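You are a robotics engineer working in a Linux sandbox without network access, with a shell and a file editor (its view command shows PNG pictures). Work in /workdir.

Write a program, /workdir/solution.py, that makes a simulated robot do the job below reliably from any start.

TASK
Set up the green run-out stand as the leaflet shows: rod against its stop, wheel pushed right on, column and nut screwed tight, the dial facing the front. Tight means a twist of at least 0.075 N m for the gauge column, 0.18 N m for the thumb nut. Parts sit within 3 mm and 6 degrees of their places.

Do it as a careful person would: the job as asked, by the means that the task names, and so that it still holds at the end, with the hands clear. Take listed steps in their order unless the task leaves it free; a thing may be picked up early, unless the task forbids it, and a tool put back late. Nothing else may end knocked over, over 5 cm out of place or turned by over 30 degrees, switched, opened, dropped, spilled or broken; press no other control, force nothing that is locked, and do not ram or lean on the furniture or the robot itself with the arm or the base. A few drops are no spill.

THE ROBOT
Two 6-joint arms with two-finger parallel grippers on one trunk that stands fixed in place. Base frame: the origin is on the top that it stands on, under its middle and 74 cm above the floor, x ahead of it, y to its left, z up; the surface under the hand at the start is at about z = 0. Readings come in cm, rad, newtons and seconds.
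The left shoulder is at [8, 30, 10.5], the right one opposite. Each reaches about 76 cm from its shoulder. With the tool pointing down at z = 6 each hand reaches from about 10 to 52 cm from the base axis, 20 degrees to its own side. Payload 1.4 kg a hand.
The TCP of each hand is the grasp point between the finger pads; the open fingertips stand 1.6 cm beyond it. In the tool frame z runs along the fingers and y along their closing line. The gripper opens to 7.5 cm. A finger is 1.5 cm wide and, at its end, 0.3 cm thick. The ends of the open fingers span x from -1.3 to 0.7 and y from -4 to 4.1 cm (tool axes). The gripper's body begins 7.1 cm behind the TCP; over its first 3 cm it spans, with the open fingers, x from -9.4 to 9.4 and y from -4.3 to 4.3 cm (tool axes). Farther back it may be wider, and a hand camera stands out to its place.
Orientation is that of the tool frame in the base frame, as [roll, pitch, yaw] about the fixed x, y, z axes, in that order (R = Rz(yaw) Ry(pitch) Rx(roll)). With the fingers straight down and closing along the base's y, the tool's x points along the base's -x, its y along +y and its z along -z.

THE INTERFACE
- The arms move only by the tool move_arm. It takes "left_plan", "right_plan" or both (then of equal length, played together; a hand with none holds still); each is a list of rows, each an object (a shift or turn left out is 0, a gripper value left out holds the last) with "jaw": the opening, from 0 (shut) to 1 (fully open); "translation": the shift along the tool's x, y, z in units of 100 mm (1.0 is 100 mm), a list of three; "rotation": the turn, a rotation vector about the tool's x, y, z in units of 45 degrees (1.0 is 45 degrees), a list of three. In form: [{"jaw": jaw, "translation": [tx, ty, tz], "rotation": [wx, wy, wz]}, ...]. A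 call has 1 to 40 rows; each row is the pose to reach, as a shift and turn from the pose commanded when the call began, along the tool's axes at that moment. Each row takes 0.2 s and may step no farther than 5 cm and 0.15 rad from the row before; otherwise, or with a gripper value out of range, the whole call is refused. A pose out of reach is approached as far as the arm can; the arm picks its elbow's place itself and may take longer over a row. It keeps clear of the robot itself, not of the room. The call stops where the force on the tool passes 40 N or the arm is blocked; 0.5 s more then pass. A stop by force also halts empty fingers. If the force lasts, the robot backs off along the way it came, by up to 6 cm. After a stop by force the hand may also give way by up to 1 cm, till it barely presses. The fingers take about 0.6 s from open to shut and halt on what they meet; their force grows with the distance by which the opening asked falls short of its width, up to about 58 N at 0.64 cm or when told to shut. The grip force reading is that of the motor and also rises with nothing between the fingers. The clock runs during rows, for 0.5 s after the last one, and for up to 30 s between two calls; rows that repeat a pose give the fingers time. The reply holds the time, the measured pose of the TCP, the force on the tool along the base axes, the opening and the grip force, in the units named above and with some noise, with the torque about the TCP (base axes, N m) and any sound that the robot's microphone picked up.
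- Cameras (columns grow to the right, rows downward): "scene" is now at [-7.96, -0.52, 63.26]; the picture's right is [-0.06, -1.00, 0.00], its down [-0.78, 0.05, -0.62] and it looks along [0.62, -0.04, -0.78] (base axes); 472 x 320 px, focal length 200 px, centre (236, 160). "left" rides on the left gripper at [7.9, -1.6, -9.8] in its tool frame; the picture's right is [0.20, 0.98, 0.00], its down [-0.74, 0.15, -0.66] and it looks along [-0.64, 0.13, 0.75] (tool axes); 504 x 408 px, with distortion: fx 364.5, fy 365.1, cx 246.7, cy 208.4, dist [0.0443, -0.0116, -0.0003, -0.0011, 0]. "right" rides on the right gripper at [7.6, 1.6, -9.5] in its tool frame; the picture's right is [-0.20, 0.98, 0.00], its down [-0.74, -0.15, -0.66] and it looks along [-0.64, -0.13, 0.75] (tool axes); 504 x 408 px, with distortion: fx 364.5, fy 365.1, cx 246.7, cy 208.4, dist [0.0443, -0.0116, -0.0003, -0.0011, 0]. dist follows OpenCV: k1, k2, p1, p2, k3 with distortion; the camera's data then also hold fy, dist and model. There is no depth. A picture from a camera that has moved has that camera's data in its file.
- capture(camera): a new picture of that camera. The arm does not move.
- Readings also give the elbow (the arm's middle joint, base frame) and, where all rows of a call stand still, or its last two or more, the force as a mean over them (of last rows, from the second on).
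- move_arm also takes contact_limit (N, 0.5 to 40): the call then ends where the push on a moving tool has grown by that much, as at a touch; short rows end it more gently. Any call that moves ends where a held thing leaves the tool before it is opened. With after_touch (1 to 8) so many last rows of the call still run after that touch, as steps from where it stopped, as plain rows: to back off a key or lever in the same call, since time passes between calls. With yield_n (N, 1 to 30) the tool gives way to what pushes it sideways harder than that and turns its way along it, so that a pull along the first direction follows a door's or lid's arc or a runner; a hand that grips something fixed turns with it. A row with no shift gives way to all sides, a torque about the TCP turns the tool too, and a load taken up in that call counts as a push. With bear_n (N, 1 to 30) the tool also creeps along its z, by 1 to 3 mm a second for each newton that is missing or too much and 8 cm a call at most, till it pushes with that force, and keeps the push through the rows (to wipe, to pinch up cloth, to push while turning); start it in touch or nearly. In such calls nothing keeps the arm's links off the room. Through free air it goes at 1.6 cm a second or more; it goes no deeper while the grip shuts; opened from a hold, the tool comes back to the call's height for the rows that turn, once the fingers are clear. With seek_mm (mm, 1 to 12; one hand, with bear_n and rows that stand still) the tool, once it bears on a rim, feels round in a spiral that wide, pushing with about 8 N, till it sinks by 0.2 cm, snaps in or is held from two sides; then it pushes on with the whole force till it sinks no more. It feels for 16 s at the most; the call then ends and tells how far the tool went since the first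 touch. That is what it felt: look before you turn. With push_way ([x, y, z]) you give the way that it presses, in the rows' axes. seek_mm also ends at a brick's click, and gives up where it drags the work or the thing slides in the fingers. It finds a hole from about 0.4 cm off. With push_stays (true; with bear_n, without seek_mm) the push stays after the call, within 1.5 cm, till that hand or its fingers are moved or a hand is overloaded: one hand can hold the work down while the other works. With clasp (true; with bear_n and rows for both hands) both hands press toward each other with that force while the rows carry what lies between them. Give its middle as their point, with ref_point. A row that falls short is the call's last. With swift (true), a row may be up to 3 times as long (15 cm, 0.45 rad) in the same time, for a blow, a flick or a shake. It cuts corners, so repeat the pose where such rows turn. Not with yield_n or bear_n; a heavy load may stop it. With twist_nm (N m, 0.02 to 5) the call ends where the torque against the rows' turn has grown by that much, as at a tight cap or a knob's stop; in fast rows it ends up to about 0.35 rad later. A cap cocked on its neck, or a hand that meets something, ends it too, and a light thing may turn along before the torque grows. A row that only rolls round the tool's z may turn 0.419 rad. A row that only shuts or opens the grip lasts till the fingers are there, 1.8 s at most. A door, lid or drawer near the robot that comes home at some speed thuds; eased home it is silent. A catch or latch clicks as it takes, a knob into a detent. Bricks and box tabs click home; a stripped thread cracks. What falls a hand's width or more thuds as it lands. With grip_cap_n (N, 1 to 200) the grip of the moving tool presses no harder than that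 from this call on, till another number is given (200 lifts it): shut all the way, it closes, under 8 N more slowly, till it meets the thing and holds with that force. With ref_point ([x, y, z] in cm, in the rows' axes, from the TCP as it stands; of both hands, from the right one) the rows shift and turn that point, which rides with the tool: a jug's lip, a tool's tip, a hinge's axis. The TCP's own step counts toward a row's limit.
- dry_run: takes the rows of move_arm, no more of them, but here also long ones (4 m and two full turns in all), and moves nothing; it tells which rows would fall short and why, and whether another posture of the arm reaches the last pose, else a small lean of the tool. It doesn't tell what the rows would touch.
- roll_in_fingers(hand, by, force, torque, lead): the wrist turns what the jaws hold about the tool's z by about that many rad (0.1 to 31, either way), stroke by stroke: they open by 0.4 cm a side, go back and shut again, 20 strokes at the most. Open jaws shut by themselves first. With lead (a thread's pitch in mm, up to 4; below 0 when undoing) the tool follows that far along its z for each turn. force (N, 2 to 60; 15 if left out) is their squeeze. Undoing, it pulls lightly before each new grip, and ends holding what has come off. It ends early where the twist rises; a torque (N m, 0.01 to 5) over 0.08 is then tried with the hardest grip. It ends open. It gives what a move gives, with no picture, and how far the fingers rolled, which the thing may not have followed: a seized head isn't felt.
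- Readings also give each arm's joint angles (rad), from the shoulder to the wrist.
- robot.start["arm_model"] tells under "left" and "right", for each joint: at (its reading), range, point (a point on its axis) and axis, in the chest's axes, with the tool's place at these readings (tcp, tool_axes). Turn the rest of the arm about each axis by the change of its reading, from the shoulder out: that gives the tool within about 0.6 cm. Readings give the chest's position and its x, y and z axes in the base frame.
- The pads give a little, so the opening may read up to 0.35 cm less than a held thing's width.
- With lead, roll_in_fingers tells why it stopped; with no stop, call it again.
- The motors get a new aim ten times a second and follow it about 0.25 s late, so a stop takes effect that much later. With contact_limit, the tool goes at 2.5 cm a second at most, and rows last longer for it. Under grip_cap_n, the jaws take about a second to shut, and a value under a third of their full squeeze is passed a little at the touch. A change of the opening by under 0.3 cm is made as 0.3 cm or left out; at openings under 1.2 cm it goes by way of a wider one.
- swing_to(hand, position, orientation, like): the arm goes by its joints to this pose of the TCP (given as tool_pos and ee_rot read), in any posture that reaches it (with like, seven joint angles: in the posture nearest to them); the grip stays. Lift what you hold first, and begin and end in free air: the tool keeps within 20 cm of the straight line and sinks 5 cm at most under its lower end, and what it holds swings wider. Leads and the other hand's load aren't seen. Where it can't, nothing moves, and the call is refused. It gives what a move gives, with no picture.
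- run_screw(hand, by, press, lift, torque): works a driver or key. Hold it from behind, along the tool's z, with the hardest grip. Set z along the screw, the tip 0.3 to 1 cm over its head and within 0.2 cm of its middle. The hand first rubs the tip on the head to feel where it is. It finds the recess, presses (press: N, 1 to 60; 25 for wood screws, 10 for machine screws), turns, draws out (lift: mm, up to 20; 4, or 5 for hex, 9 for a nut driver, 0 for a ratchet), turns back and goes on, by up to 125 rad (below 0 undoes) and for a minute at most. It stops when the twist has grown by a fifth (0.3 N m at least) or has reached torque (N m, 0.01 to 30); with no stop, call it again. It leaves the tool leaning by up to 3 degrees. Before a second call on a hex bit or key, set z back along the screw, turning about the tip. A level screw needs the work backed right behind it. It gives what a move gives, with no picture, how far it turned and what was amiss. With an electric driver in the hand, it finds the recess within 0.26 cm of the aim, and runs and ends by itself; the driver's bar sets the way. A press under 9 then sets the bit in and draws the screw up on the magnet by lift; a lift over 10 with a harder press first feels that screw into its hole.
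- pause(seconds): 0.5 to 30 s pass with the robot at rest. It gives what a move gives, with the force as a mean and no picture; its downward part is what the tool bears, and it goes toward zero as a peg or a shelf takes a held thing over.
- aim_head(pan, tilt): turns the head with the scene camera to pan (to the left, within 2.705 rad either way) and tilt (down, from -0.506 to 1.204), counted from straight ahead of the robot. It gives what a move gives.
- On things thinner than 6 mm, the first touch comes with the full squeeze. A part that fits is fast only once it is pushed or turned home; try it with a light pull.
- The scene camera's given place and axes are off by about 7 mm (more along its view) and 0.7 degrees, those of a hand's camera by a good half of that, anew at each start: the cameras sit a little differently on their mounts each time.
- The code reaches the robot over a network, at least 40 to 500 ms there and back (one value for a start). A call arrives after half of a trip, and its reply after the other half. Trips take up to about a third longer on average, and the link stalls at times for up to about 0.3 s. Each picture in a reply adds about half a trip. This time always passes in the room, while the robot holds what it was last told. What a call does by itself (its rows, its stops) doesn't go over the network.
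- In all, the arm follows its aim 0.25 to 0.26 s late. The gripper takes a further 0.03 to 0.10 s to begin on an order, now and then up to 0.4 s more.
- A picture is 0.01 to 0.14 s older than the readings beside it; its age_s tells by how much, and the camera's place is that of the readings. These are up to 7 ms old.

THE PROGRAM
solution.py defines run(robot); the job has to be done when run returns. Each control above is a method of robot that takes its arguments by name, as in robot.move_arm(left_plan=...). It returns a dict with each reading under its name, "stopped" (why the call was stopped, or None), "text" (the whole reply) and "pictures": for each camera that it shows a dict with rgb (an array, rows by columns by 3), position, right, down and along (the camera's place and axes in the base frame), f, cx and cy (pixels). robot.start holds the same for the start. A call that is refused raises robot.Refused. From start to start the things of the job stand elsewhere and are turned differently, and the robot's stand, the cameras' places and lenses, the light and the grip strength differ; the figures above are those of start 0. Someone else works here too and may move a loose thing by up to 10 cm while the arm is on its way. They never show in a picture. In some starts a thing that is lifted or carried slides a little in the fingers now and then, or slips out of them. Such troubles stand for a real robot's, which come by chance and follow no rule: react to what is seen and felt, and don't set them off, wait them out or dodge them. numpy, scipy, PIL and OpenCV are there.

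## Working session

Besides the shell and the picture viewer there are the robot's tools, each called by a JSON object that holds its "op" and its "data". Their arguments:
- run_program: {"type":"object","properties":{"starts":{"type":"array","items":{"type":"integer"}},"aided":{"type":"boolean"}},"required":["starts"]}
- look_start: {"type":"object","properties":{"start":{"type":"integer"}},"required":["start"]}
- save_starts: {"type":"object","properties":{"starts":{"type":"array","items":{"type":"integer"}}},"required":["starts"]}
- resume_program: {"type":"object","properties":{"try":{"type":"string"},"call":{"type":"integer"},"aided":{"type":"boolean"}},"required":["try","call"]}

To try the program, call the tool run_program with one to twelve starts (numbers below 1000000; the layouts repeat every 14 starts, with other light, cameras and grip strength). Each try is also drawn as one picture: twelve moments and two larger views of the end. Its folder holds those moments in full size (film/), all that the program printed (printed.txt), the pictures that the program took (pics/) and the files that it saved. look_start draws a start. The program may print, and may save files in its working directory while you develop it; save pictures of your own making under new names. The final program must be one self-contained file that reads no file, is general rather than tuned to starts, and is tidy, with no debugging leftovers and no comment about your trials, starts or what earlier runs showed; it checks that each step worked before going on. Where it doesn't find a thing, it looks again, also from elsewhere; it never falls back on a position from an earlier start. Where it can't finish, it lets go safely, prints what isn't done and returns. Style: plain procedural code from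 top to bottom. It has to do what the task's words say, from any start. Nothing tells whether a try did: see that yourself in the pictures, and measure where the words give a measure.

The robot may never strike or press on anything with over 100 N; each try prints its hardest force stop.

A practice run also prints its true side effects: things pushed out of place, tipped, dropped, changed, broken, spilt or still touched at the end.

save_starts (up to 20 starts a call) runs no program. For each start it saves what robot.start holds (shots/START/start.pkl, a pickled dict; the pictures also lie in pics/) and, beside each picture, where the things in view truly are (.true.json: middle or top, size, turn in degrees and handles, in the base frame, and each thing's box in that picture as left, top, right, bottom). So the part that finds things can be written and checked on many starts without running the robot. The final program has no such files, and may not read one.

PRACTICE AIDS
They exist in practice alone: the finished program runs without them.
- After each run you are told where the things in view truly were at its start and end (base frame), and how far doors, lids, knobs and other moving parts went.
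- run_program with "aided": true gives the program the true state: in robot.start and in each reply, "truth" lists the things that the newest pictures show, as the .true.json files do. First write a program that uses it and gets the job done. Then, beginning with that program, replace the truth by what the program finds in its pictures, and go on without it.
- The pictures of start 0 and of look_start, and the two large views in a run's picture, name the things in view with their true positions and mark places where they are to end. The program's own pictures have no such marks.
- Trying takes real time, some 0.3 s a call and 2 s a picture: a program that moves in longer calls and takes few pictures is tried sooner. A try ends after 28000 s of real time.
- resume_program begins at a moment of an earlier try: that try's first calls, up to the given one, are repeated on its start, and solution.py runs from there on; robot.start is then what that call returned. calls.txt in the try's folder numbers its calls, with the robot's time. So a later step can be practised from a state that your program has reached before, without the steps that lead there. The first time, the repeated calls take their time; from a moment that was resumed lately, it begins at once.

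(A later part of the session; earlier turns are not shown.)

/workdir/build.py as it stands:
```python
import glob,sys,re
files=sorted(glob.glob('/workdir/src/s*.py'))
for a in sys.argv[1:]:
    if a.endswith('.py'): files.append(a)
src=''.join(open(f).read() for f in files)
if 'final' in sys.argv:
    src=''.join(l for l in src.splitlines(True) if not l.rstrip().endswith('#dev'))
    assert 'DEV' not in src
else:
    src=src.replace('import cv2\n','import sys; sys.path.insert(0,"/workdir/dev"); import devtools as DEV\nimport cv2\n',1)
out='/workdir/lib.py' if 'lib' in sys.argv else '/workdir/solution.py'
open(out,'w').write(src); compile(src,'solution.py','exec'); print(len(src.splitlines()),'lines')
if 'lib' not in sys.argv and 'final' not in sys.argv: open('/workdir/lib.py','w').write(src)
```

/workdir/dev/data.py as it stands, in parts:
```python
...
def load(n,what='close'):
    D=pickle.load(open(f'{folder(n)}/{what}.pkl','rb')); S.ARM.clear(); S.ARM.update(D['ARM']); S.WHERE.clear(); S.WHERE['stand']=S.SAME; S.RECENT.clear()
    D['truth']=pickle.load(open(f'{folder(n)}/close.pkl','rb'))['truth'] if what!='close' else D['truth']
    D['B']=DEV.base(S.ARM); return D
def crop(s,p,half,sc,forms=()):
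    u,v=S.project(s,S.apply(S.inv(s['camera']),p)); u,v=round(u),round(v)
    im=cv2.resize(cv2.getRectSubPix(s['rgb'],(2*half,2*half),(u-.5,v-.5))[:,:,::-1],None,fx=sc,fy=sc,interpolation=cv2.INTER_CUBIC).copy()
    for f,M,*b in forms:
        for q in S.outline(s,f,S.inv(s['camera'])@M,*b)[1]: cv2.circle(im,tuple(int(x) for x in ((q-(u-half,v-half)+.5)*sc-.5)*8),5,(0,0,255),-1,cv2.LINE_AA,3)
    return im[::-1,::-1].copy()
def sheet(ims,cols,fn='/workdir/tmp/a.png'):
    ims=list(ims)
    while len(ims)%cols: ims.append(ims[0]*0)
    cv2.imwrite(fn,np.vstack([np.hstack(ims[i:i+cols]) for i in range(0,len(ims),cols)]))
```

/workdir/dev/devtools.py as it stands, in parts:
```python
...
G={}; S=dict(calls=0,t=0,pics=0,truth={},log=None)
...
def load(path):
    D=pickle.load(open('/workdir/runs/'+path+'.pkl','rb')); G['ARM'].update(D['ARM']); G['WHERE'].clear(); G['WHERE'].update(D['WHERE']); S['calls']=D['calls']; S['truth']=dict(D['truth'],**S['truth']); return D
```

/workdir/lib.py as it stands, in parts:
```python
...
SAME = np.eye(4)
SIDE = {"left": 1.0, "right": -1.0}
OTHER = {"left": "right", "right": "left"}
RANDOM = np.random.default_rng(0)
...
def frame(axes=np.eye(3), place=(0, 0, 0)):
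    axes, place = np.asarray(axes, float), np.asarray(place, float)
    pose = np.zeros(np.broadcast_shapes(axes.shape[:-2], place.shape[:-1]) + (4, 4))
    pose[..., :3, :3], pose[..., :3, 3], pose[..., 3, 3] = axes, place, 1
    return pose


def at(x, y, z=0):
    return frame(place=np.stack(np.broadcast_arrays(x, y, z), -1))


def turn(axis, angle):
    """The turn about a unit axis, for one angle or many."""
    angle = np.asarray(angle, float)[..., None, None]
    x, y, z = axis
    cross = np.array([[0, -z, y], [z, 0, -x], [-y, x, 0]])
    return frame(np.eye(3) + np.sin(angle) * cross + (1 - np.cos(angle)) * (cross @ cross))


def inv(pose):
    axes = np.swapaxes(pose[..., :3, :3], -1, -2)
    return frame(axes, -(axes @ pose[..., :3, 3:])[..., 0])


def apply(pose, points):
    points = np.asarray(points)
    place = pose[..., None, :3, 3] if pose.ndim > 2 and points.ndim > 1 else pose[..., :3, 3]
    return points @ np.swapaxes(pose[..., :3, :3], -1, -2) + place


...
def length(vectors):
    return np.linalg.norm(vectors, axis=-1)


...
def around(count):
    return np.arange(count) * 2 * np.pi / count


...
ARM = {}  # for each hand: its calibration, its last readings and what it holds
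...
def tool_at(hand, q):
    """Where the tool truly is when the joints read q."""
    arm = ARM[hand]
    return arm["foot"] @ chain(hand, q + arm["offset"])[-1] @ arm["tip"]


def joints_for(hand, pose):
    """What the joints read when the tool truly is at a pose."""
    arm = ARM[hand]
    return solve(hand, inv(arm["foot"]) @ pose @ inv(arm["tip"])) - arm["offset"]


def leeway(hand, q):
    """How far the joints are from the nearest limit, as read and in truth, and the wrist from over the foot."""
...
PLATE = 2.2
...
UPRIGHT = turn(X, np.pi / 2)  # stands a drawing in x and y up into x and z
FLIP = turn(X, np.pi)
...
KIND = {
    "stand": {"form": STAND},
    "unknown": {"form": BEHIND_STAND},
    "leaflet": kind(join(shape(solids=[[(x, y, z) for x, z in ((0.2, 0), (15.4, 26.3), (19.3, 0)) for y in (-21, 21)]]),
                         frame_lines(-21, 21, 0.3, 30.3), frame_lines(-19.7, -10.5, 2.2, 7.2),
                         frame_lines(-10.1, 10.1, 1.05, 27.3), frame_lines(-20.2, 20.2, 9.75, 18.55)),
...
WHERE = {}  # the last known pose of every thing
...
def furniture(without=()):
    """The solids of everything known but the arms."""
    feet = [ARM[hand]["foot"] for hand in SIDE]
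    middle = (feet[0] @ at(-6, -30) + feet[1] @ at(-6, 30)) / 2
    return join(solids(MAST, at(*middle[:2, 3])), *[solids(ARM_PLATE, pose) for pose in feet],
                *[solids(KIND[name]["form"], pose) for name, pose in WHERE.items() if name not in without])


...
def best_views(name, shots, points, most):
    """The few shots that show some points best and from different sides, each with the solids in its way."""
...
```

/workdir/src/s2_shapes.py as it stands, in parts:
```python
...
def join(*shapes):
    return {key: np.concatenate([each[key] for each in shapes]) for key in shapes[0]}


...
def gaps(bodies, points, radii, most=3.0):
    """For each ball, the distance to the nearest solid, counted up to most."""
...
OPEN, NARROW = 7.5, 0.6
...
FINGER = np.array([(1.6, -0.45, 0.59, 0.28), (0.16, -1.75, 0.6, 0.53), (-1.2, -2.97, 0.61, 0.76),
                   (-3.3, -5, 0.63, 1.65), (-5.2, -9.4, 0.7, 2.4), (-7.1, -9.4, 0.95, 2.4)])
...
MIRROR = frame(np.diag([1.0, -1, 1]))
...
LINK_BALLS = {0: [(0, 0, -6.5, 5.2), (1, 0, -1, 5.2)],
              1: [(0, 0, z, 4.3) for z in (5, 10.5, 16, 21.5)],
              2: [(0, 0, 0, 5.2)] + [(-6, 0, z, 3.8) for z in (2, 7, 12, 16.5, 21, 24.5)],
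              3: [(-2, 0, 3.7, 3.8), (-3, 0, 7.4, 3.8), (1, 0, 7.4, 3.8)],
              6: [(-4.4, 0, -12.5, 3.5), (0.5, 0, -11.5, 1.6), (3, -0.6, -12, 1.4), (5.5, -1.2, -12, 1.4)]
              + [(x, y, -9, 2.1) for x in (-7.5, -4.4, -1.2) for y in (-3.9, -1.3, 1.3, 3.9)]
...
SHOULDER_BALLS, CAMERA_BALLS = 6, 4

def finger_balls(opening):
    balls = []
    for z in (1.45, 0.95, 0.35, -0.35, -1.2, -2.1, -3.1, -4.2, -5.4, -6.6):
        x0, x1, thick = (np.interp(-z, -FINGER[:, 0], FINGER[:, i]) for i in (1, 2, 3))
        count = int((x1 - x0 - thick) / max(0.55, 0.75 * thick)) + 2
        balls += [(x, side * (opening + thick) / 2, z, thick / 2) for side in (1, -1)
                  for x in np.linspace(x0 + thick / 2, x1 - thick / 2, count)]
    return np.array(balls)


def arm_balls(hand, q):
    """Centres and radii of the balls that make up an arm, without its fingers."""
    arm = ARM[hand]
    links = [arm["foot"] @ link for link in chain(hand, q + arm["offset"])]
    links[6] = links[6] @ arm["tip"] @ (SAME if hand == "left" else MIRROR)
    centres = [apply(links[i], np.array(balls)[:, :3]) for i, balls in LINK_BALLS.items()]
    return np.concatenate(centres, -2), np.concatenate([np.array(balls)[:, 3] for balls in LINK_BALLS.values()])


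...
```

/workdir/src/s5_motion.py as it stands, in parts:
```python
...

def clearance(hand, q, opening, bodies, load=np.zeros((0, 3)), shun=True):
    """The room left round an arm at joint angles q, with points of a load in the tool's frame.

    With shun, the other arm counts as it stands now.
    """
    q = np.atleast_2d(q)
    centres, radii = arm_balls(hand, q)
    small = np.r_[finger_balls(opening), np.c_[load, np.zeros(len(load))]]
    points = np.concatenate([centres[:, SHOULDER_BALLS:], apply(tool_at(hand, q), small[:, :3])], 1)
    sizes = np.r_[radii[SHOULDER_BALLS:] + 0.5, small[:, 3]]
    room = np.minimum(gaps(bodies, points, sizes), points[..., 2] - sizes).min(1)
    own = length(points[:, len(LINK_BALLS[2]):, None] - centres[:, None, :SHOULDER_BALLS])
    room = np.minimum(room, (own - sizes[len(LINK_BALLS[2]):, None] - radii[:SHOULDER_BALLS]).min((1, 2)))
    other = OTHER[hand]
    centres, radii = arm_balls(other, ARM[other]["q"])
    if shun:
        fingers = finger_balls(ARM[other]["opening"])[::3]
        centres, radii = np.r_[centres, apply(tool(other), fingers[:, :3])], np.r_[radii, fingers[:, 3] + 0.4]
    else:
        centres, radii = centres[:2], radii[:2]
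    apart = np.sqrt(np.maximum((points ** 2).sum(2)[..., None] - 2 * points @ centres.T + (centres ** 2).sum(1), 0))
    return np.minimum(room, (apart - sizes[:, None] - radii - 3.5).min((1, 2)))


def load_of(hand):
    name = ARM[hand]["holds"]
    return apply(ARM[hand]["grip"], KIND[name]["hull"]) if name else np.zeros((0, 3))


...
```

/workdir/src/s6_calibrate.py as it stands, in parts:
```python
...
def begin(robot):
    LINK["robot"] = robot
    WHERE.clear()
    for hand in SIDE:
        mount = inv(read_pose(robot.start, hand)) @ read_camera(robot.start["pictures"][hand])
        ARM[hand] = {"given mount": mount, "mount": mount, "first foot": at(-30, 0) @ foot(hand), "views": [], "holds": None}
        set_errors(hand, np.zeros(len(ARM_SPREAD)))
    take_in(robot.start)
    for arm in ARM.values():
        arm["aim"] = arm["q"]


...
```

```bash
cd /workdir; export OMP_NUM_THREADS=1 OPENBLAS_NUM_THREADS=1; python - <<'E'
p='/workdir/src/s2_shapes.py'; s=open(p).read()
a=s.index("def finger_balls"); b=s.index("def arm_balls")
s=s[:a]+'''def section_balls(z):
    x0, x1, thick = (np.interp(-z, -FINGER[:, 0], FINGER[:, i]) for i in (1, 2, 3))
    count = int((x1 - x0 - thick) / max(0.55, 0.75 * thick)) + 2
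    return [(x, side * thick / 2, z, thick / 2) for x in np.linspace(x0 + thick / 2, x1 - thick / 2, count) for side in (1, -1)]


FINGER_BALLS = np.concatenate([section_balls(z) for z in (1.45, 0.95, 0.35, -0.35, -1.2, -2.1, -3.1, -4.2, -5.8)])


def finger_balls(opening):
    """Centres, in the tool's frame, of the balls that make up the fingers, for one opening or many."""
    return FINGER_BALLS[:, :3] + np.multiply.outer(opening, np.outer(np.sign(FINGER_BALLS[:, 1]), Y / 2))


'''+s[b:]
open(p,'w').write(s)
p='/workdir/src/s5_motion.py'; s=open(p).read()
a=s.index("def clearance"); b=s.index("def load_of")
s=s[:a]+'''def body_balls(hand, q, opening, load):
    """Centres and radii of the balls of an arm at many joint angles, with its fingers and its load."""
    centres, radii = arm_balls(hand, q)
    poses = tool_at(hand, q)
    return (np.concatenate([centres, apply(poses, finger_balls(opening)), apply(poses, load)], 1),
            np.r_[radii + 0.5, FINGER_BALLS[:, 3], np.zeros(len(load))])


def spacing(points, sizes, centres, radii):
    """For each of many sets of balls, the least gap to some other balls."""
    squares = (points ** 2).sum(2)[..., None] - 2 * points @ centres.T + (centres ** 2).sum(1)
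    return (np.sqrt(np.maximum(squares, 0)) - sizes[:, None] - radii).min((1, 2))


def clearance(hand, q, opening, bodies, load=np.zeros((0, 3)), shun=True):
    """The room left round an arm at joint angles q, with points of a load in the tool's frame.

    With shun, the other arm counts as it stands now and wherever it is booked to go.
    """
    centres, radii = body_balls(hand, np.atleast_2d(q), opening, load)
    points, sizes, beyond = centres[:, SHOULDER_BALLS:], radii[SHOULDER_BALLS:], SHOULDER_BALLS + len(LINK_BALLS[2])
    room = np.minimum(gaps(bodies, points, sizes), points[..., 2] - sizes).min(1)
    for ball in range(SHOULDER_BALLS):
        room = np.minimum(room, (length(centres[:, beyond:] - centres[:, ball, None]) - radii[beyond:]).min(1) - radii[ball] + 0.5)
    other = ARM[OTHER[hand]]
    for posture in [other["q"], *other["booked"]][:None if shun else 1]:
        centres, radii = body_balls(OTHER[hand], posture[None], other["opening"], load_of(OTHER[hand])[::4])
        used = slice(None if shun else 2)
        room = np.minimum(room, spacing(points, sizes, centres[0, used], radii[used]) - (2.5 if shun else 1))
    return room


'''+s[b:]
open(p,'w').write(s)
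p='/workdir/src/s6_calibrate.py'; s=open(p).read()
s=s.replace('"views": [], "holds": None}','"views": [], "holds": None,\n                     "booked": []}').rstrip()+'\n\n\n'
open(p,'w').write(s)
p='/workdir/dev/devtools.py'; s=open(p).read()
s=s.replace("G['ARM'].update(D['ARM']);","G['ARM'].update(D['ARM']); [a.setdefault('booked',[]) for a in G['ARM'].values()];")
open(p,'w').write(s)
p='/workdir/dev/data.py'; s=open(p).read()
s=s.replace("S.ARM.update(D['ARM']);","S.ARM.update(D['ARM']); [a.setdefault('booked',[]) for a in S.ARM.values()];")
open(p,'w').write(s)
E
cat > src/s8a_plan.py <<'E'


# ---------------------------------------------------------------- planning grips
# A grip is the pose of a part in the tool's frame.

SPINS = turn(Z, around(24))
SPARE, STAND_OFF = 1.4, 4.5  # how much wider than a part the fingers open, and from how far they close in


def part(name, pinches, alike, seat, depth, on="stand", screwed=0.0):
    """How a part is handled.

    A pinch is a point, the axis along which the fingers close on it, the width there and a cost. The poses
    in alike make no difference. The part sinks by depth onto its seat, a pose in the frame of what it sits on.
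    """
    grips, widths, costs = [], [], []
    for point, axis, width, cost in pinches:
        across = np.roll(axis, 1)
        centre = frame(np.array([np.cross(axis, across), axis, across]).T, point)
        for flip in (SAME, turn(Z, np.pi))[:1 if len(alike) >= len(SPINS) else 2]:
            for x, z, shallow in ((-0.1, 1.1, 0.6), (-0.2, 0.6, 0.15), (-0.3, -0.1, 0)):
                grips += list(at(x, 0, z) @ turn(Y, around(24)) @ flip @ inv(centre))
                widths += [width] * 24
                costs += [cost + shallow] * 24
    grips, widths, costs = np.array(grips), np.array(widths), np.array(costs)
    palm = np.r_[LINK_BALLS[6], LINK_BALLS[6] @ MIRROR]
    fingers = gaps(KIND[name]["form"], apply(inv(grips), finger_balls(widths)), FINGER_BALLS[:, 3]).min(1)
    free = (fingers > -0.1) & (gaps(KIND[name]["form"], apply(inv(grips), palm[:, :3]), palm[:, 3]).min(1) > 0.5)
    return {"grips": grips[free], "widths": widths[free], "costs": costs[free], "alike": np.array(alike),
            "seat": seat, "depth": depth, "on": on, "screwed": screwed}


def either_end(height):
    return np.r_[SPINS, SPINS @ at(0, 0, height) @ FLIP]


VEE_PINCHES = [((0, 0, 2), Y, 2.6, 0), ((0, 0, 2.4), X, 5.6, 0.4)]
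PART = {name: part(name, *details) for name, details in {
    "vee": (VEE_PINCHES, SPINS[::12], at(0, 7, PLATE), 0.92),
    "second vee": (VEE_PINCHES, SPINS[::12], at(0, -7, PLATE), 0.92),
    "stop": ([((0, 0, 3.2), Y, 1.58, 0), ((0, 0, 4.2), Y, 1.58, 0.2)], SPINS, at(0, 13.35, 2.23), 1.5),
    "rod": ([((0, 0, z), Y, 1.2, abs(z - 11.3) / 2) for z in (11.3, 10, 12.6)], SPINS, at(0, 12.55, 5.85) @ UPRIGHT, 1.6),
    "wheel": ([((0, 0, 0), Y, 4, 0)], either_end(0), at(0, 0, 22.4), 2.5, "rod"),
    "column": ([((0, 0, 3.2), Y, 1.2, 0), ((0, 0, 5), Y, 1.2, 0.1), ((0, 0, 7), Y, 1.2, 0.2), ((0, 0, 1.1), Y, 2.6, 0.2)],
               SPINS, at(7, 0, PLATE), 1.22, "stand", 0.075),
    "sleeve": ([((0, 0, 2.5), Y, 2.56, 0), ((0, 0, 3.9), Y, 2.56, 0.1), ((0, 0, 1.1), Y, 2.56, 0.1)],
               either_end(5), at(7, 0, 4.23), 8.2),
    "arm": ([((x, 0, 0.7), Y, 2.2, abs(x + 1) / 4) for x in (-1, -3.2, 1.5)] + [((-1.5, 0, 0.7), Z, 1.4, 0)],
            [SAME, at(0, 0, 1.4) @ FLIP], at(7, 0, 9.23), 3.2),
    "nut": ([((0, 0, 0.8), Y, 2.8, 0), ((0, 0, 0.8), Z, 1.6, 0)], either_end(1.6), at(7, 0, 10.63), 1.8, "stand", 0.18),
    "dial": ([((0, 0, 0), Y, 5.25, 0), ((0, 0, 0.8), X, 2, 0)], [SAME], at(-7, 0, 4.4), 4.6, "arm"),
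}.items()}
DONE = []  # the parts that are in place


def goal_of(name):
    """Where a part belongs, and the direction from which it goes there."""
    pose = WHERE[PART[name]["on"]] @ PART[name]["seat"]
    if name == "dial":
        pose = at(pose[0, 3], pose[1, 3], PART["arm"]["seat"][2, 3] + PART[name]["seat"][2, 3])
    return pose, pose[:3, 2] if name == "wheel" else Z


def options(hand, name, poses, lift, chosen=None, without=(), most=700):
    """For each of some grips, the cost of holding a part at the best of some poses, and the tool's pose there.

    The hand has to come and go along its fingers, and to move with the part by lift.
    """
    grips, widths = chosen or (PART[name]["grips"], PART[name]["widths"])
    tools = poses @ inv(grips)[:, None]
    stages = np.array([tools, at(*lift) @ tools, tools @ at(0, 0, -STAND_OFF), at(*lift / 2) @ tools,
                       tools @ at(0, 0, -STAND_OFF / 2)])
    q = joints_for(hand, stages)
    free = leeway(hand, q).min(0)
    usable = (free > 0.04) & (apply(tools, [(0, 0, 1.6), (-9.4, 0, -5.2), (10, 0, -8.5)])[..., 2].min(-1) > 0.1)
    far = length(tools[..., :2, 3] - ARM[hand]["foot"][:2, 3])
    cost = np.where(usable, 0.1 / np.maximum(free, 0.01) + 1.2 * (1 + tools[..., 2, 2]) + (far / 58) ** 4, np.inf)
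    order = np.argsort(cost + np.argsort(np.argsort(cost, 1), 1) * 0.15, None)[:min(usable.sum(), most)]
    grip, pose = np.unravel_index(order, cost.shape)
    room, bodies = np.full(len(order), 3.0), furniture((name, *without))
    for stage in q:
        if len(room):
            room = np.minimum(room, clearance(hand, stage[grip, pose], np.minimum(widths[grip] + SPARE, OPEN), bodies, shun=False))
            grip, pose, room = grip[room > 0.1], pose[room > 0.1], room[room > 0.1]
    total = np.full(cost.shape, np.inf)
    total[grip, pose] = cost[grip, pose] + 0.3 / room
    return total.min(1), tools[np.arange(len(grips)), total.argmin(1)]


def seat_options(hand, name, chosen=None, without=()):
    """The options for putting a part in its place. The dial may go in turned, and screws want a straight hand."""
    goal, way = goal_of(name)
    lift = way * (PART[name]["depth"] + 1.5)
    cost, tools = options(hand, name, goal @ PART[name]["alike"], lift, chosen, without)
    if name == "dial":
        turned, others = options(hand, name, goal @ SPINS, lift, chosen, without)
        cost, tools = np.minimum(cost, turned + 2), np.where((cost < turned + 2)[:, None, None], tools, others)
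    if PART[name]["screwed"]:
        cost = cost + 25 * (1 + tools[:, 2, 2]) + 30 * length(tools[:, :2, 3] - goal[:2, 3] + tools[:, :2, 2] * 0) * 0
    return cost, tools


def lift_of(name):
    """The move that takes a part off what it rests on."""
    return 3.5 * Z


def free_places(name, count):
    """Poses in which a part can be put down for a while, well away from all else."""
    thing = KIND[name]
    rests = [rest for i, rest in enumerate(thing["rests"]) if i in STEADY[name]]
    middle = (ARM["left"]["foot"] + ARM["right"]["foot"])[:2, 3] / 2
    spots = np.r_[RANDOM.uniform((8, -18), (26, 18), (20 * count, 2)), RANDOM.uniform((8, -45), (45, 45), (10 * count, 2))] + middle
    poses = at(*spots.T) @ turn(Z, RANDOM.uniform(0, 2 * np.pi, len(spots))) @ np.array(rests)[RANDOM.integers(len(rests), size=len(spots))]
    points = apply(poses, thing["hull"][::len(thing["hull"]) // 30 + 1])
    room = gaps(furniture((name,)), points, 0, 6).min(1)
    return poses[np.argsort(-np.minimum(room, 5), kind="stable")[:min(count, (room > 3).sum())]]


STEADY = {"vee": (0, 1), "second vee": (0, 1), "stop": (1,), "rod": (0,), "wheel": (1,), "column": (0,), "sleeve": (0,),
          "arm": (0, 1), "nut": (0,), "dial": (0, 1)}


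def plan(name, aside=False, without=()):
    """The cheapest way to move a part on: (cost, hand, grip's number, tool's pose, place to put it down or None).

    It goes straight to its seat if it can, else to a place on the table where it can be gripped anew.
    """
    handling, alike = PART[name], PART[name]["alike"]
    picks = {hand: options(hand, name, WHERE[name] @ alike, lift_of(name), without=without) for hand in SIDE}
    seats = {hand: seat_options(hand, name, without=without)[0] + handling["costs"] for hand in SIDE}
    plans = [(np.inf, None, 0, None, None)]
    for hand, (costs, tools) in picks.items():
        best = (costs + seats[hand]).argmin()
        plans += [] if aside else [(costs[best] + seats[hand][best], hand, best, tools[best], None)]
    if min(each[0] for each in plans) > 5.5:
        def few(costs):
            best = np.argsort(costs + RANDOM.uniform(0, 2, len(costs)))[:min(np.isfinite(costs).sum(), 60)]
            return best, (handling["grips"][best], handling["widths"][best])

        for place in free_places(name, 24):
            firsts, seconds = [(np.inf,)], [12 + length(place[:2, 3]) / 10]
            for hand, (costs, tools) in picks.items():
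                best, chosen = few(costs + handling["costs"])
                if len(best):
                    total = (costs + handling["costs"])[best] + options(hand, name, place @ alike, 2 * Z, chosen, without, 40)[0]
                    firsts.append((total.min(), hand, best[total.argmin()], tools[best[total.argmin()]], place))
            first = min(firsts, key=lambda each: each[0])
            for hand in SIDE if np.isfinite(first[0]) else ():
                best, chosen = few(seats[hand])
                if len(best):
                    seconds.append((seats[hand][best] + options(hand, name, place @ alike, lift_of(name), chosen, without, 40)[0]).min())
            plans.append((first[0] + min(seconds) + 1, *first[1:]))
    return min(plans, key=lambda each: each[0])
E
cat > dev/pl.py <<'E'
from data import *; import time
DEV.say=lambda *a:None
only=[a for a in sys.argv[1:] if a in S.PART]
for n in [int(a) for a in sys.argv[1:] if a.isdigit()]:
    D=load(n,'survey'); S.WHERE.update(pickle.load(open(f'/workdir/tmp/det{n}.pkl','rb'))); out=[]; t=time.process_time()
    for name in S.PART:
        if not only or name in only:
            o=f'{name[:3]}:'
            for k in range(3):
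                c,h,g,T,pl=S.plan(name)
                if h is None: o+='NONE'; break
                o+=f"{h[0]}{c:.1f}/{np.degrees(np.arccos(-T[2,2])):.0f}"
                if pl is None:
                    cc,TT=S.seat_options(h,name,(S.PART[name]['grips'][[g]],S.PART[name]['widths'][[g]])); o+=f">{np.degrees(np.arccos(-TT[0,2,2])):.0f}"; break
                S.WHERE[name]=pl; o+='+'
            out.append(o)
        S.WHERE[name]=S.goal_of(name)[0]
    print(n,' '.join(out),f'{time.process_time()-t:.0f}s',flush=True)
E
python build.py lib; cd dev; python -c "
from data import *
print({k:len(v['grips']) for k,v in S.PART.items()})"; (python pl.py 0 1 2 3 4 5 6 > ../tmp/o1 2>&1 & python pl.py 7 8 9 10 11 12 13 > ../tmp/o2 2>&1; wait); cat ../tmp/o1 ../tmp/o2
```

```text
1351 lines
{'vee': 250, 'second vee': 250, 'stop': 134, 'rod': 105, 'wheel': 72, 'column': 149, 'sleeve': 216, 'arm': 476, 'nut': 144, 'dial': 248}
0 vee:l2.2/15>15 sec:l2.3/14>15 sto:r1.8/15>15 rod:l1.8/15>21 whe:l4.1/15>33 col:NONE sle:r2.9/30>30 arm:r18.5/0+r18.5/0+r18.6/0+ nut:r5.8/16>15 dia:l8.9/33>60 5s
1 vee:l1.5/1>0 sec:r2.3/30>30 sto:r2.4/30>30 rod:l1.7/1>15 whe:l2.7/0>30 col:NONE sle:l2.9/31>30 arm:r19.2/0+r19.1/0+r18.7/0+ nut:r9.4/2+l4.9/15>15 dia:r4.4/30>60 5s
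2 vee:l1.5/1>0 sec:l3.1/31>30 sto:r3.0/45>45 rod:l1.5/0>15 whe:l2.7/1>15 col:l18.9/35>60 sle:r3.0/30>30 arm:NONE nut:l5.4/14>15 dia:r5.5/16>75 3s
3 vee:l1.6/1>0 sec:l2.5/30>30 sto:r1.9/15>15 rod:l1.4/15>21 whe:l3.3/15>33 col:NONE sle:r2.4/30>30 arm:r19.3/0+r18.4/0+r18.6/0+ nut:r5.8/15>15 dia:NONE 5s
4 vee:r1.5/15>15 sec:r1.7/15>15 sto:r1.6/15>15 rod:r2.8/34>30 whe:r5.4/30>33 col:r2.5/15>15 sle:r2.4/16>15 arm:r20.9/0+l11.5/0+r6.2/0>0 nut:r5.3/14>15 dia:r9.6/3+l5.7/15>75 4s
5 vee:l1.8/1>0 sec:l2.5/1>0 sto:r3.1/45>45 rod:l3.1/33>15 whe:l2.5/0>15 col:NONE sle:l2.2/15>15 arm:r19.3/0+l18.8/0+l18.7/0+ nut:l6.5/14>15 dia:r5.4/10>75 5s
6 vee:l1.7/15>15 sec:l2.3/15>15 sto:r1.9/16>15 rod:l1.6/15>21 whe:l3.9/14>21 col:r3.0/15>15 sle:r2.4/30>30 arm:l19.8/0+l18.7/0+r18.6/0+ nut:r9.8/1+r5.1/15>15 dia:r6.1/1>90 5s
7 vee:l1.7/15>15 sec:l2.0/15>15 sto:r2.1/30>30 rod:l1.3/0>15 whe:l2.7/0>30 col:NONE sle:r2.5/30>30 arm:r19.8/0+r18.9/0+l18.7/0+ nut:l5.5/14>15 dia:r1.9/24>45 5s
8 vee:l2.0/30>30 sec:l7.6/30+r1.7/15>15 sto:r2.1/29>30 rod:l1.6/15>15 whe:l3.2/1>30 col:r3.0/15>15 sle:r2.5/31>30 arm:r22.6/0+r18.9/0+r18.7/0+ nut:r6.7/16>15 dia:r6.0/16>60 5s
9 vee:l1.7/0>0 sec:r2.8/15>15 sto:r1.9/15>15 rod:l1.8/15>15 whe:l3.7/15>33 col:r3.0/15>15 sle:r2.5/31>30 arm:l19.1/0+l18.5/0+r18.9/0+ nut:r7.1/15>15 dia:NONE 5s
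10 vee:l1.5/15>15 sec:l2.0/15>15 sto:r2.0/30>30 rod:l1.7/15>15 whe:l2.9/0>30 col:NONE sle:r3.2/30>30 arm:r19.0/0+l19.9/0+l18.5/0+ nut:r6.1/15>15 dia:r4.6/27>60 5s
11 vee:l1.8/0>0 sec:l1.9/1>0 sto:r2.8/45>45 rod:l1.6/0>15 whe:l2.5/2>30 col:NONE sle:r2.9/30>30 arm:NONE nut:l5.8/14>15 dia:r4.8/8>90 4s
12 vee:l1.4/1>0 sec:l1.5/0>0 sto:l2.1/30>30 rod:l1.9/21>21 whe:l2.6/0>15 col:NONE sle:l1.9/15>15 arm:NONE nut:l4.7/13>15 dia:l10.2/3+l5.5/30>60 3s
13 vee:l1.9/14>15 sec:l3.6/30>30 sto:r1.8/15>15 rod:l1.5/15>21 whe:l3.3/15>33 col:r2.8/15>15 sle:r2.3/30>30 arm:r19.6/0+r18.7/0+r18.7/0+ nut:r5.6/13>15 dia:NONE 4s
```

```bash
cd /workdir/dev; export OMP_NUM_THREADS=1 OPENBLAS_NUM_THREADS=1; cat > ../tmp/t.py <<'E'
import sys; sys.path.insert(0,'/workdir/dev')
from data import *
n=0
D=load(n,'survey'); S.WHERE.update(pickle.load(open(f'/workdir/tmp/det{n}.pkl','rb')))
cl=S.clearance
def spy(*a,**k): r=cl(*a,**k); print('  cl',len(r),np.percentile(r,[0,50,90,100])); return r
S.clearance=spy
print(S.WHERE['column'],S.WHERE['leaflet'][:3,3])
for h in S.SIDE:
    print(h,'pick col'); c,T=S.options(h,'column',S.WHERE['column']@S.SPINS,3.5*S.Z); print(np.isfinite(c).sum())
for k in list(S.PART)[:7]: S.WHERE[k]=S.goal_of(k)[0]
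for h in S.SIDE:
    print(h,'seat arm'); c,T=S.seat_options(h,'arm'); print(np.isfinite(c).sum(), c.min())
E
python ../tmp/t.py
```

```text
[[  0.996   0.037   0.083 -14.111]
 [  0.087  -0.12   -0.989 -15.75 ]
 [ -0.027   0.992  -0.123   1.472]
 [  0.      0.      0.      1.   ]] [22.581  5.567  0.364]
left pick col
  cl 225 [-7.804 -4.63  -0.934  0.389]
  cl 1 [2.039 2.039 2.039 2.039]
  cl 1 [2.978 2.978 2.978 2.978]
  cl 1 [1.477 1.477 1.477 1.477]
  cl 1 [1.872 1.872 1.872 1.872]
1
right pick col
  cl 241 [-6.935 -2.419 -0.312  0.317]
  cl 7 [-0.246  1.612  2.678  2.793]
  cl 5 [2.474 3.    3.    3.   ]
  cl 5 [1.005 1.892 1.94  1.95 ]
  cl 5 [1.54  2.134 2.33  2.339]
5
left seat arm
  cl 92 [-1.368  0.331  0.785  1.085]
  cl 64 [1.402 1.777 3.    3.   ]
  cl 64 [1.331 2.792 3.    3.   ]
  cl 64 [0.85  1.429 2.611 2.757]
  cl 64 [0.351 1.525 3.    3.   ]
64 1.1146300183857984
right seat arm
  cl 90 [-1.3    0.391  0.908  1.085]
  cl 82 [1.402 1.777 3.    3.   ]
  cl 82 [1.331 2.741 3.    3.   ]
  cl 82 [0.85  1.431 2.155 2.757]
  cl 82 [0.351 1.437 3.    3.   ]
82 0.8282057778306549
```

```bash
cd /workdir; export OMP_NUM_THREADS=1 OPENBLAS_NUM_THREADS=1; python - <<'E'
p='/workdir/src/s8a_plan.py'; s=open(p).read()
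s=s.replace('''            for x, z, shallow in ((-0.1, 1.1, 0.6), (-0.2, 0.6, 0.15), (-0.3, -0.1, 0)):
                grips += list(at(x, 0, z) @ turn(Y, around(24)) @ flip @ inv(centre))
                widths += [width] * 24
                costs += [cost + shallow] * 24
''','''            for x, z, shallow in ((0, 1.3, 1.1), (-0.1, 1.05, 0.5), (-0.2, 0.6, 0.15), (-0.3, -0.1, 0)):
                grips += list(at(x, 0, z) @ turn(Y, around(36)) @ flip @ inv(centre))
                widths += [width] * 36
                costs += [cost + shallow] * 36
''')
s=s.replace('''    usable = (free > 0.04) & (apply(tools, [(0, 0, 1.6), (-9.4, 0, -5.2), (10, 0, -8.5)])[..., 2].min(-1) > 0.1)
''','''    lowest = apply(tools, CORNERS)[..., 2] - abs(tools[..., 2, 1:2]) * ((widths[:, None, None] + SPARE) / 2 + (0.3, 0.3, 2.4, 0))
    usable = (free > 0.04) & (lowest.min(-1) > 0.05)
''')
s=s.replace('''SPARE, STAND_OFF''','''CORNERS = [(0.59, 0, 1.6), (-0.45, 0, 1.6), (-9.4, 0, -5.2), (10.7, 0, -8.6)]  # of the fingers and the camera
SPARE, STAND_OFF''',1)
s=s.replace("room > 0.1], pose[room > 0.1], room[room > 0.1]","room > 0.08], pose[room > 0.08], room[room > 0.08]").replace("0.3 / room","0.3 / (room + 0.1)")
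s=s.replace('''        cost = cost + 25 * (1 + tools[:, 2, 2]) + 30 * length(tools[:, :2, 3] - goal[:2, 3] + tools[:, :2, 2] * 0) * 0
''','''        spins = (leeway(hand, joints_for(hand, at(*goal[:2, 3]) @ SPINS @ at(*-goal[:2, 3]) @ tools[:, None])) > 0.04).sum(1)
        cost = cost + 12 * (1 + tools[:, 2, 2]) + 12 / (spins + 0.1) - 1.5
''')
s=s.replace("((0, 0, 3.2), Y, 1.2, 0), ((0, 0, 5), Y, 1.2, 0.1), ((0, 0, 7), Y, 1.2, 0.2), ((0, 0, 1.1), Y, 2.6, 0.2)],","((0, 0, z), Y, 1.2, z / 20) for z in (3.2, 4.6, 5.6, 6.4, 7.2)] + [((0, 0, 1.1), Y, 2.6, 0.2)],")
open(p,'w').write(s)
p='/workdir/dev/pl.py'; s=open(p).read()
s=s.replace("out=[]; t=","out=[]\n    for k in S.PART:\n        low=S.apply(S.WHERE[k],S.KIND[k]['hull'])[:,2].min()\n        if low<0.4: S.WHERE[k]=S.at(0,0,-low)@S.WHERE[k]\n    t=")
open(p,'w').write(s)
E
python build.py lib; cd dev; (python pl.py 0 1 2 3 4 5 6 > ../tmp/o1 2>&1 & python pl.py 7 8 9 10 11 12 13 > ../tmp/o2 2>&1; wait); cat ../tmp/o1 ../tmp/o2
```

```text
1354 lines
0 vee:l2.1/10>10 sec:l2.2/19>20 sto:r1.7/20>20 rod:l1.7/18>18 whe:l3.2/10>31 col:NONE sle:r2.2/20>20 arm:r3.6/20>20 nut:r3.3/20>20 dia:r6.4/43>50 5s
1 vee:l1.4/10>10 sec:r2.2/30>30 sto:r2.4/30>30 rod:l1.7/1>15 whe:l2.3/0>30 col:NONE sle:l2.6/40>40 arm:r4.4/30>30 nut:r4.8/18>20 dia:r4.3/30>60 5s
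2 vee:l1.4/1>0 sec:l2.6/21>20 sto:l2.9/40>40 rod:l1.5/0>15 whe:l2.2/1>15 col:l5.9/35+l0.9/10>10 sle:r2.7/30>30 arm:r5.5/40>40 nut:l3.5/19>20 dia:r5.6/11>80 6s
3 vee:l1.5/1>0 sec:l2.4/20>20 sto:r1.8/20>20 rod:l1.4/10>18 whe:l2.7/10>31 col:NONE sle:r2.0/20>20 arm:r7.9/0+l4.1/30>30 nut:r3.5/20>20 dia:NONE 5s
4 vee:r1.4/10>10 sec:r1.6/10>10 sto:r1.6/20>20 rod:l2.7/25>48 whe:r3.5/20>20 col:r0.8/10>10 sle:r2.2/21>20 arm:r7.6/0+r3.4/20>20 nut:r2.6/9>10 dia:r6.6/8>80 5s
5 vee:l1.7/11>10 sec:l2.5/1>0 sto:r3.2/40>40 rod:l2.8/31>18 whe:l2.1/0>15 col:r7.9/27+l2.2/20>20 sle:l1.9/20>20 arm:r8.3/0+l4.3/30>30 nut:l2.9/9>10 dia:r5.1/6>80 6s
6 vee:l1.6/10>10 sec:l2.1/20>20 sto:r1.8/20>20 rod:l1.6/10>18 whe:l3.2/19>25 col:r1.5/10>10 sle:r2.1/20>20 arm:l8.9/20+r3.7/20>20 nut:r3.6/19>20 dia:r17.2/10+r5.1/10>80 6s
7 vee:l1.6/10>10 sec:l2.0/20>20 sto:r2.1/30>30 rod:l1.2/10>18 whe:l2.3/0>30 col:NONE sle:r2.3/30>30 arm:r4.1/20>20 nut:l3.5/21>20 dia:r1.6/19>50 5s
8 vee:l1.9/30>30 sec:l6.2/40+r1.7/10>10 sto:r2.0/19>20 rod:l1.5/18>18 whe:l2.7/1>30 col:r1.5/10>10 sle:r2.2/31>30 arm:r3.9/30>30 nut:l3.8/20>20 dia:r4.8/26>50 5s
9 vee:l1.6/10>10 sec:r2.7/20>20 sto:r1.8/20>20 rod:l1.8/15>15 whe:l3.2/20>36 col:r1.6/10>10 sle:r2.2/21>20 arm:l4.0/30>30 nut:r3.6/20>20 dia:NONE 5s
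10 vee:l1.5/10>10 sec:l1.9/20>20 sto:r1.9/21>20 rod:l1.6/18>18 whe:l2.6/0>30 col:NONE sle:r2.7/20>20 arm:r3.8/20>20 nut:r3.5/20>20 dia:r4.4/27>60 5s
11 vee:l1.8/0>0 sec:l1.8/1>0 sto:r2.7/40>40 rod:l1.6/0>15 whe:l2.2/2>30 col:NONE sle:r2.6/30>30 arm:r9.4/1+l3.9/20>20 nut:l3.3/21>20 dia:r4.4/8>90 5s
12 vee:l1.3/1>0 sec:l1.4/10>10 sto:l2.1/20>20 rod:l1.8/18>10 whe:l2.2/0>15 col:r5.9/37+l1.0/10>10 sle:l1.8/20>20 arm:l8.3/2+l3.3/20>20 nut:l2.4/8>10 dia:l9.1/3+l5.3/20>70 7s
13 vee:l1.7/20>20 sec:l3.5/30>30 sto:r1.7/20>20 rod:l1.5/10>18 whe:l2.7/10>31 col:r1.2/10>10 sle:r2.0/20>20 arm:r4.0/20>20 nut:r3.2/18>20 dia:NONE 5s
```

```bash
cd /workdir; export OMP_NUM_THREADS=1 OPENBLAS_NUM_THREADS=1; python - <<'E'
p='/workdir/src/s8a_plan.py'; s=open(p).read()
s=s[:s.index("def options")]+'''def options(hand, name, poses, lift, costs, grips=None, without=(), most=500):
    """Add to the costs of grips that of holding a part at the best of some poses; gives the tool's poses too.

    The hand has to come and go along its fingers, and to move with the part by lift.
    """
    grips, widths = grips or (PART[name]["grips"], PART[name]["widths"])
    openings = np.minimum(widths + SPARE, OPEN)
    grip = np.repeat(np.nonzero(np.isfinite(costs))[0], len(poses))
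    tools = np.resize(poses, (len(grip), 4, 4)) @ inv(grips)[grip]
    lowest = apply(tools, CORNERS)[..., 2] - abs(tools[:, 2, 1:2]) * (openings[grip, None] / 2 + (0.3, 0.3, 2.4, 0))
    keep = (lowest.min(1) > 0.05) & (tools[:, 2, 2] < 0.3)
    grip, tools, free, postures = grip[keep], tools[keep], np.ones(keep.sum()), np.zeros((keep.sum(), 0, 6))
    for up, back in ((0, 0), (1, 0), (0, 1), (0.5, 0), (0, 0.5)):
        q = joints_for(hand, at(*up * lift) @ tools @ at(0, 0, -back * STAND_OFF))
        free = np.minimum(free, leeway(hand, q))
        grip, tools, postures, free = (each[free > 0.04] for each in (grip, tools, np.concatenate([postures, q[:, None]], 1), free))
    cost = costs[grip] + 0.1 / free + 1.2 * (1 + tools[:, 2, 2]) + (length(tools[:, :2, 3] - ARM[hand]["foot"][:2, 3]) / 58) ** 4
    best = np.argsort(cost + RANDOM.uniform(0, 3, len(cost)))[:most]
    room, bodies = np.full(len(best), 3.0), furniture((name, *without))
    for stage in range(5):
        if len(best):
            room = np.minimum(room, clearance(hand, postures[best, stage], openings[grip[best]], bodies, shun=False))
            best, room = best[room > 0.08], room[room > 0.08]
    cost[best] += 0.3 / (room + 0.1)
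    best = best[np.argsort(-cost[best])]
    totals, chosen = np.full(len(grips), np.inf), np.tile(SAME, (len(grips), 1, 1))
    totals[grip[best]], chosen[grip[best]] = cost[best], tools[best]
    return totals, chosen


def seat_options(hand, name, costs, grips=None, without=()):
    """The options for putting a part in its place. The dial may go in turned, and screws want room to turn."""
    goal, way = goal_of(name)
    lift = way * (PART[name]["depth"] + 1.5)
    totals, tools = options(hand, name, goal @ PART[name]["alike"], lift, costs, grips, without)
    if name == "dial":
        turned, others = options(hand, name, goal @ SPINS, lift, costs + 2, grips, without)
        totals, tools = np.minimum(totals, turned), np.where((totals < turned)[:, None, None], tools, others)
    if PART[name]["screwed"]:
        spins = (leeway(hand, joints_for(hand, goal @ SPINS @ inv(goal) @ tools[:, None])) > 0.04).sum(1)
        totals = totals + 12 * (1 + tools[:, 2, 2]) + 12 / (spins + 0.1) - 1.5
    return totals, tools


STEADY = {"vee": (0, 1), "second vee": (0, 1), "stop": (1,), "rod": (0,), "wheel": (1,), "column": (0,), "sleeve": (0,),
          "arm": (0, 1), "nut": (0,), "dial": (0, 1)}  # the rests in which a part cannot roll or topple
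LIFT = 3.5 * Z


def free_places(name, count):
    """Poses in which a part can be put down for a while, well away from all else and mostly between the arms."""
    thing, middle = KIND[name], (ARM["left"]["foot"] + ARM["right"]["foot"])[:2, 3] / 2
    spots = np.r_[RANDOM.uniform((8, -18), (26, 18), (4 * count, 2)), RANDOM.uniform((8, -45), (40, 45), (6 * count, 2))]
    rests = np.array(thing["rests"])[RANDOM.choice(STEADY[name], len(spots))]
    poses = at(*(middle + RANDOM.permutation(spots)).T) @ turn(Z, RANDOM.uniform(0, 2 * np.pi, len(spots))) @ rests
    room = gaps(furniture((name,)), apply(poses, thing["hull"][::len(thing["hull"]) // 30 + 1]), 0, 4.5).min(1)
    return poses[np.argsort(-room, kind="stable")[:min(count, (room > 3).sum())]]


def cheapest(hand, costs, tools, place=None, extra=0):
    best = costs.argmin()
    return {"cost": costs[best] + extra, "hand": hand, "grip": best, "tool": tools[best], "place": place}


def plan(name, aside=False, without=()):
    """The cheapest way to move a part on: its cost, the hand, the grip, the tool's pose and a place on the table.

    Without a place the part goes straight to its seat; else it is put down there to be gripped anew.
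    """
    costs, alike = PART[name]["costs"], PART[name]["alike"]
    picks = {hand: options(hand, name, WHERE[name] @ alike, LIFT, costs, without=without, most=1200) for hand in SIDE}
    plans = [cheapest(hand, seat_options(hand, name, totals, without=without)[0], tools, extra=np.inf if aside else 0)
             for hand, (totals, tools) in picks.items()]
    if min(each["cost"] for each in plans) > 5.5:
        seats = {hand: seat_options(hand, name, costs, without=without)[0] for hand in SIDE}
        for place in free_places(name, 24):
            after = min(options(hand, name, place @ alike, LIFT, seats[hand], None, without, 40)[0].min() for hand in SIDE)
            plans += [cheapest(hand, options(hand, name, place @ alike, 2 * Z, totals, None, without, 40)[0], tools, place,
                               min(after, 12 + length(place[:2, 3]) / 10) + 1) for hand, (totals, tools) in picks.items()]
    return min(plans, key=lambda each: each["cost"])
'''
open(p,'w').write(s)
p='/workdir/dev/pl.py'; s=open(p).read()
s=s.replace("c,h,g,T,pl=S.plan(name)","c,h,g,T,pl=S.plan(name).values()").replace("if h is None:","if c>999:").replace("S.seat_options(h,name,(","S.seat_options(h,name,np.zeros(1),(")
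open(p,'w').write(s)
E
python build.py lib; cd dev; (python pl.py 0 1 2 3 4 5 6 > ../tmp/o1 2>&1 & python pl.py 7 8 9 10 11 12 13 > ../tmp/o2 2>&1; wait); cat ../tmp/o1 ../tmp/o2
cat > ../tmp/dv.py <<'E'
import sys; sys.path.insert(0,'/workdir/dev')
from data import *
ims=[]; name=sys.argv[1]
for n in map(int,sys.argv[2:]):
    D=load(n,'close'); S.WHERE.update(pickle.load(open(f'/workdir/tmp/det{n}.pkl','rb'))); M=S.WHERE[name]
    for s,b in S.best_views(name,D['shots'],S.apply(M,S.KIND[name]['hull'][::5]),2): ims.append(crop(s,M[:3,3],110,1.5,[(S.KIND[name]['form'],M,b)]))
sheet(ims,4)
E
python ../tmp/dv.py dial 3 9 13 7 8 10 11 1
```

```text
1341 lines
0 vee:l2.1/10>10 sec:l2.2/19>20 sto:r1.7/20>20 rod:l1.7/18>18 whe:l3.2/10>31 col:NONE sle:r2.2/20>20 arm:r3.6/20>20 nut:r3.3/20>20 dia:r6.4/43>50 4s
1 vee:l1.4/10>10 sec:r2.2/30>30 sto:r2.4/30>30 rod:l1.7/1>15 whe:l2.3/0>30 col:NONE sle:l2.6/31>30 arm:r4.4/30>30 nut:r4.8/18>20 dia:r4.3/30>60 3s
2 vee:l1.4/1>0 sec:l2.6/21>20 sto:l2.9/40>40 rod:l1.5/0>15 whe:l2.2/1>15 col:l6.0/35+l0.9/10>10 sle:r2.7/30>30 arm:r5.5/40>40 nut:l3.5/19>20 dia:r5.6/11>80 4s
3 vee:l1.5/1>0 sec:l2.4/20>20 sto:r1.8/20>20 rod:l1.4/10>18 whe:l2.7/10>31 col:NONE sle:r2.0/20>20 arm:r7.6/0+r3.7/20>20 nut:r3.5/20>20 dia:NONE 4s
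4 vee:r1.4/10>10 sec:r1.6/10>10 sto:r1.6/20>20 rod:l2.7/25>48 whe:r3.5/20>20 col:r0.8/10>10 sle:r2.2/21>20 arm:r9.7/20+r3.5/20>20 nut:r2.6/9>10 dia:r6.6/8>80 3s
5 vee:l1.7/11>10 sec:l2.5/1>0 sto:r3.2/40>40 rod:l2.8/31>18 whe:l2.1/0>15 col:r8.1/27+l1.5/10>10 sle:l1.9/20>20 arm:r9.2/0+r5.0/40>40 nut:l2.9/9>10 dia:r5.1/6>80 4s
6 vee:l1.6/10>10 sec:l2.1/20>20 sto:r1.8/20>20 rod:l1.6/10>18 whe:l3.2/19>25 col:r1.5/10>10 sle:r2.1/20>20 arm:l8.8/10+l4.1/30>30 nut:r3.6/19>20 dia:r6.3/1>90 3s
7 vee:l1.6/10>10 sec:l2.0/20>20 sto:r2.1/30>30 rod:l1.2/10>18 whe:l2.3/0>30 col:NONE sle:r2.3/29>30 arm:r4.1/20>20 nut:l3.5/21>20 dia:r1.6/19>50 3s
8 vee:l1.9/30>30 sec:l6.0/40+l1.9/10>10 sto:r2.0/19>20 rod:l1.5/18>18 whe:l2.7/1>30 col:r1.5/10>10 sle:r2.2/31>30 arm:r3.9/30>30 nut:l3.8/20>20 dia:r4.8/26>50 3s
9 vee:l1.6/10>10 sec:r2.7/20>20 sto:r1.8/20>20 rod:l1.8/15>15 whe:l3.2/20>36 col:r1.6/10>10 sle:r2.2/21>20 arm:l4.0/30>30 nut:r3.6/20>20 dia:NONE 3s
10 vee:l1.5/10>10 sec:l1.9/20>20 sto:r1.9/21>20 rod:l1.6/18>18 whe:l2.6/0>30 col:NONE sle:r2.7/20>20 arm:r3.8/20>20 nut:r3.5/20>20 dia:r4.4/27>60 3s
11 vee:l1.8/0>0 sec:l1.8/1>0 sto:r2.7/40>40 rod:l1.6/0>15 whe:l2.2/2>30 col:NONE sle:r2.6/30>30 arm:r9.4/9+l3.6/20>20 nut:l3.3/21>20 dia:r4.4/8>90 3s
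12 vee:l1.3/1>0 sec:l1.4/10>10 sto:l2.1/20>20 rod:l1.8/18>10 whe:l2.2/0>15 col:r5.8/37+l0.8/10>10 sle:l1.8/20>20 arm:l9.5/2+l3.7/20>20 nut:l2.4/8>10 dia:l9.2/9+l5.1/30>60 5s
13 vee:l1.7/20>20 sec:l3.5/30>30 sto:r1.7/20>20 rod:l1.5/10>18 whe:l2.7/10>31 col:r1.2/10>10 sle:r2.0/20>20 arm:r4.0/20>20 nut:r3.2/18>20 dia:NONE 3s
```

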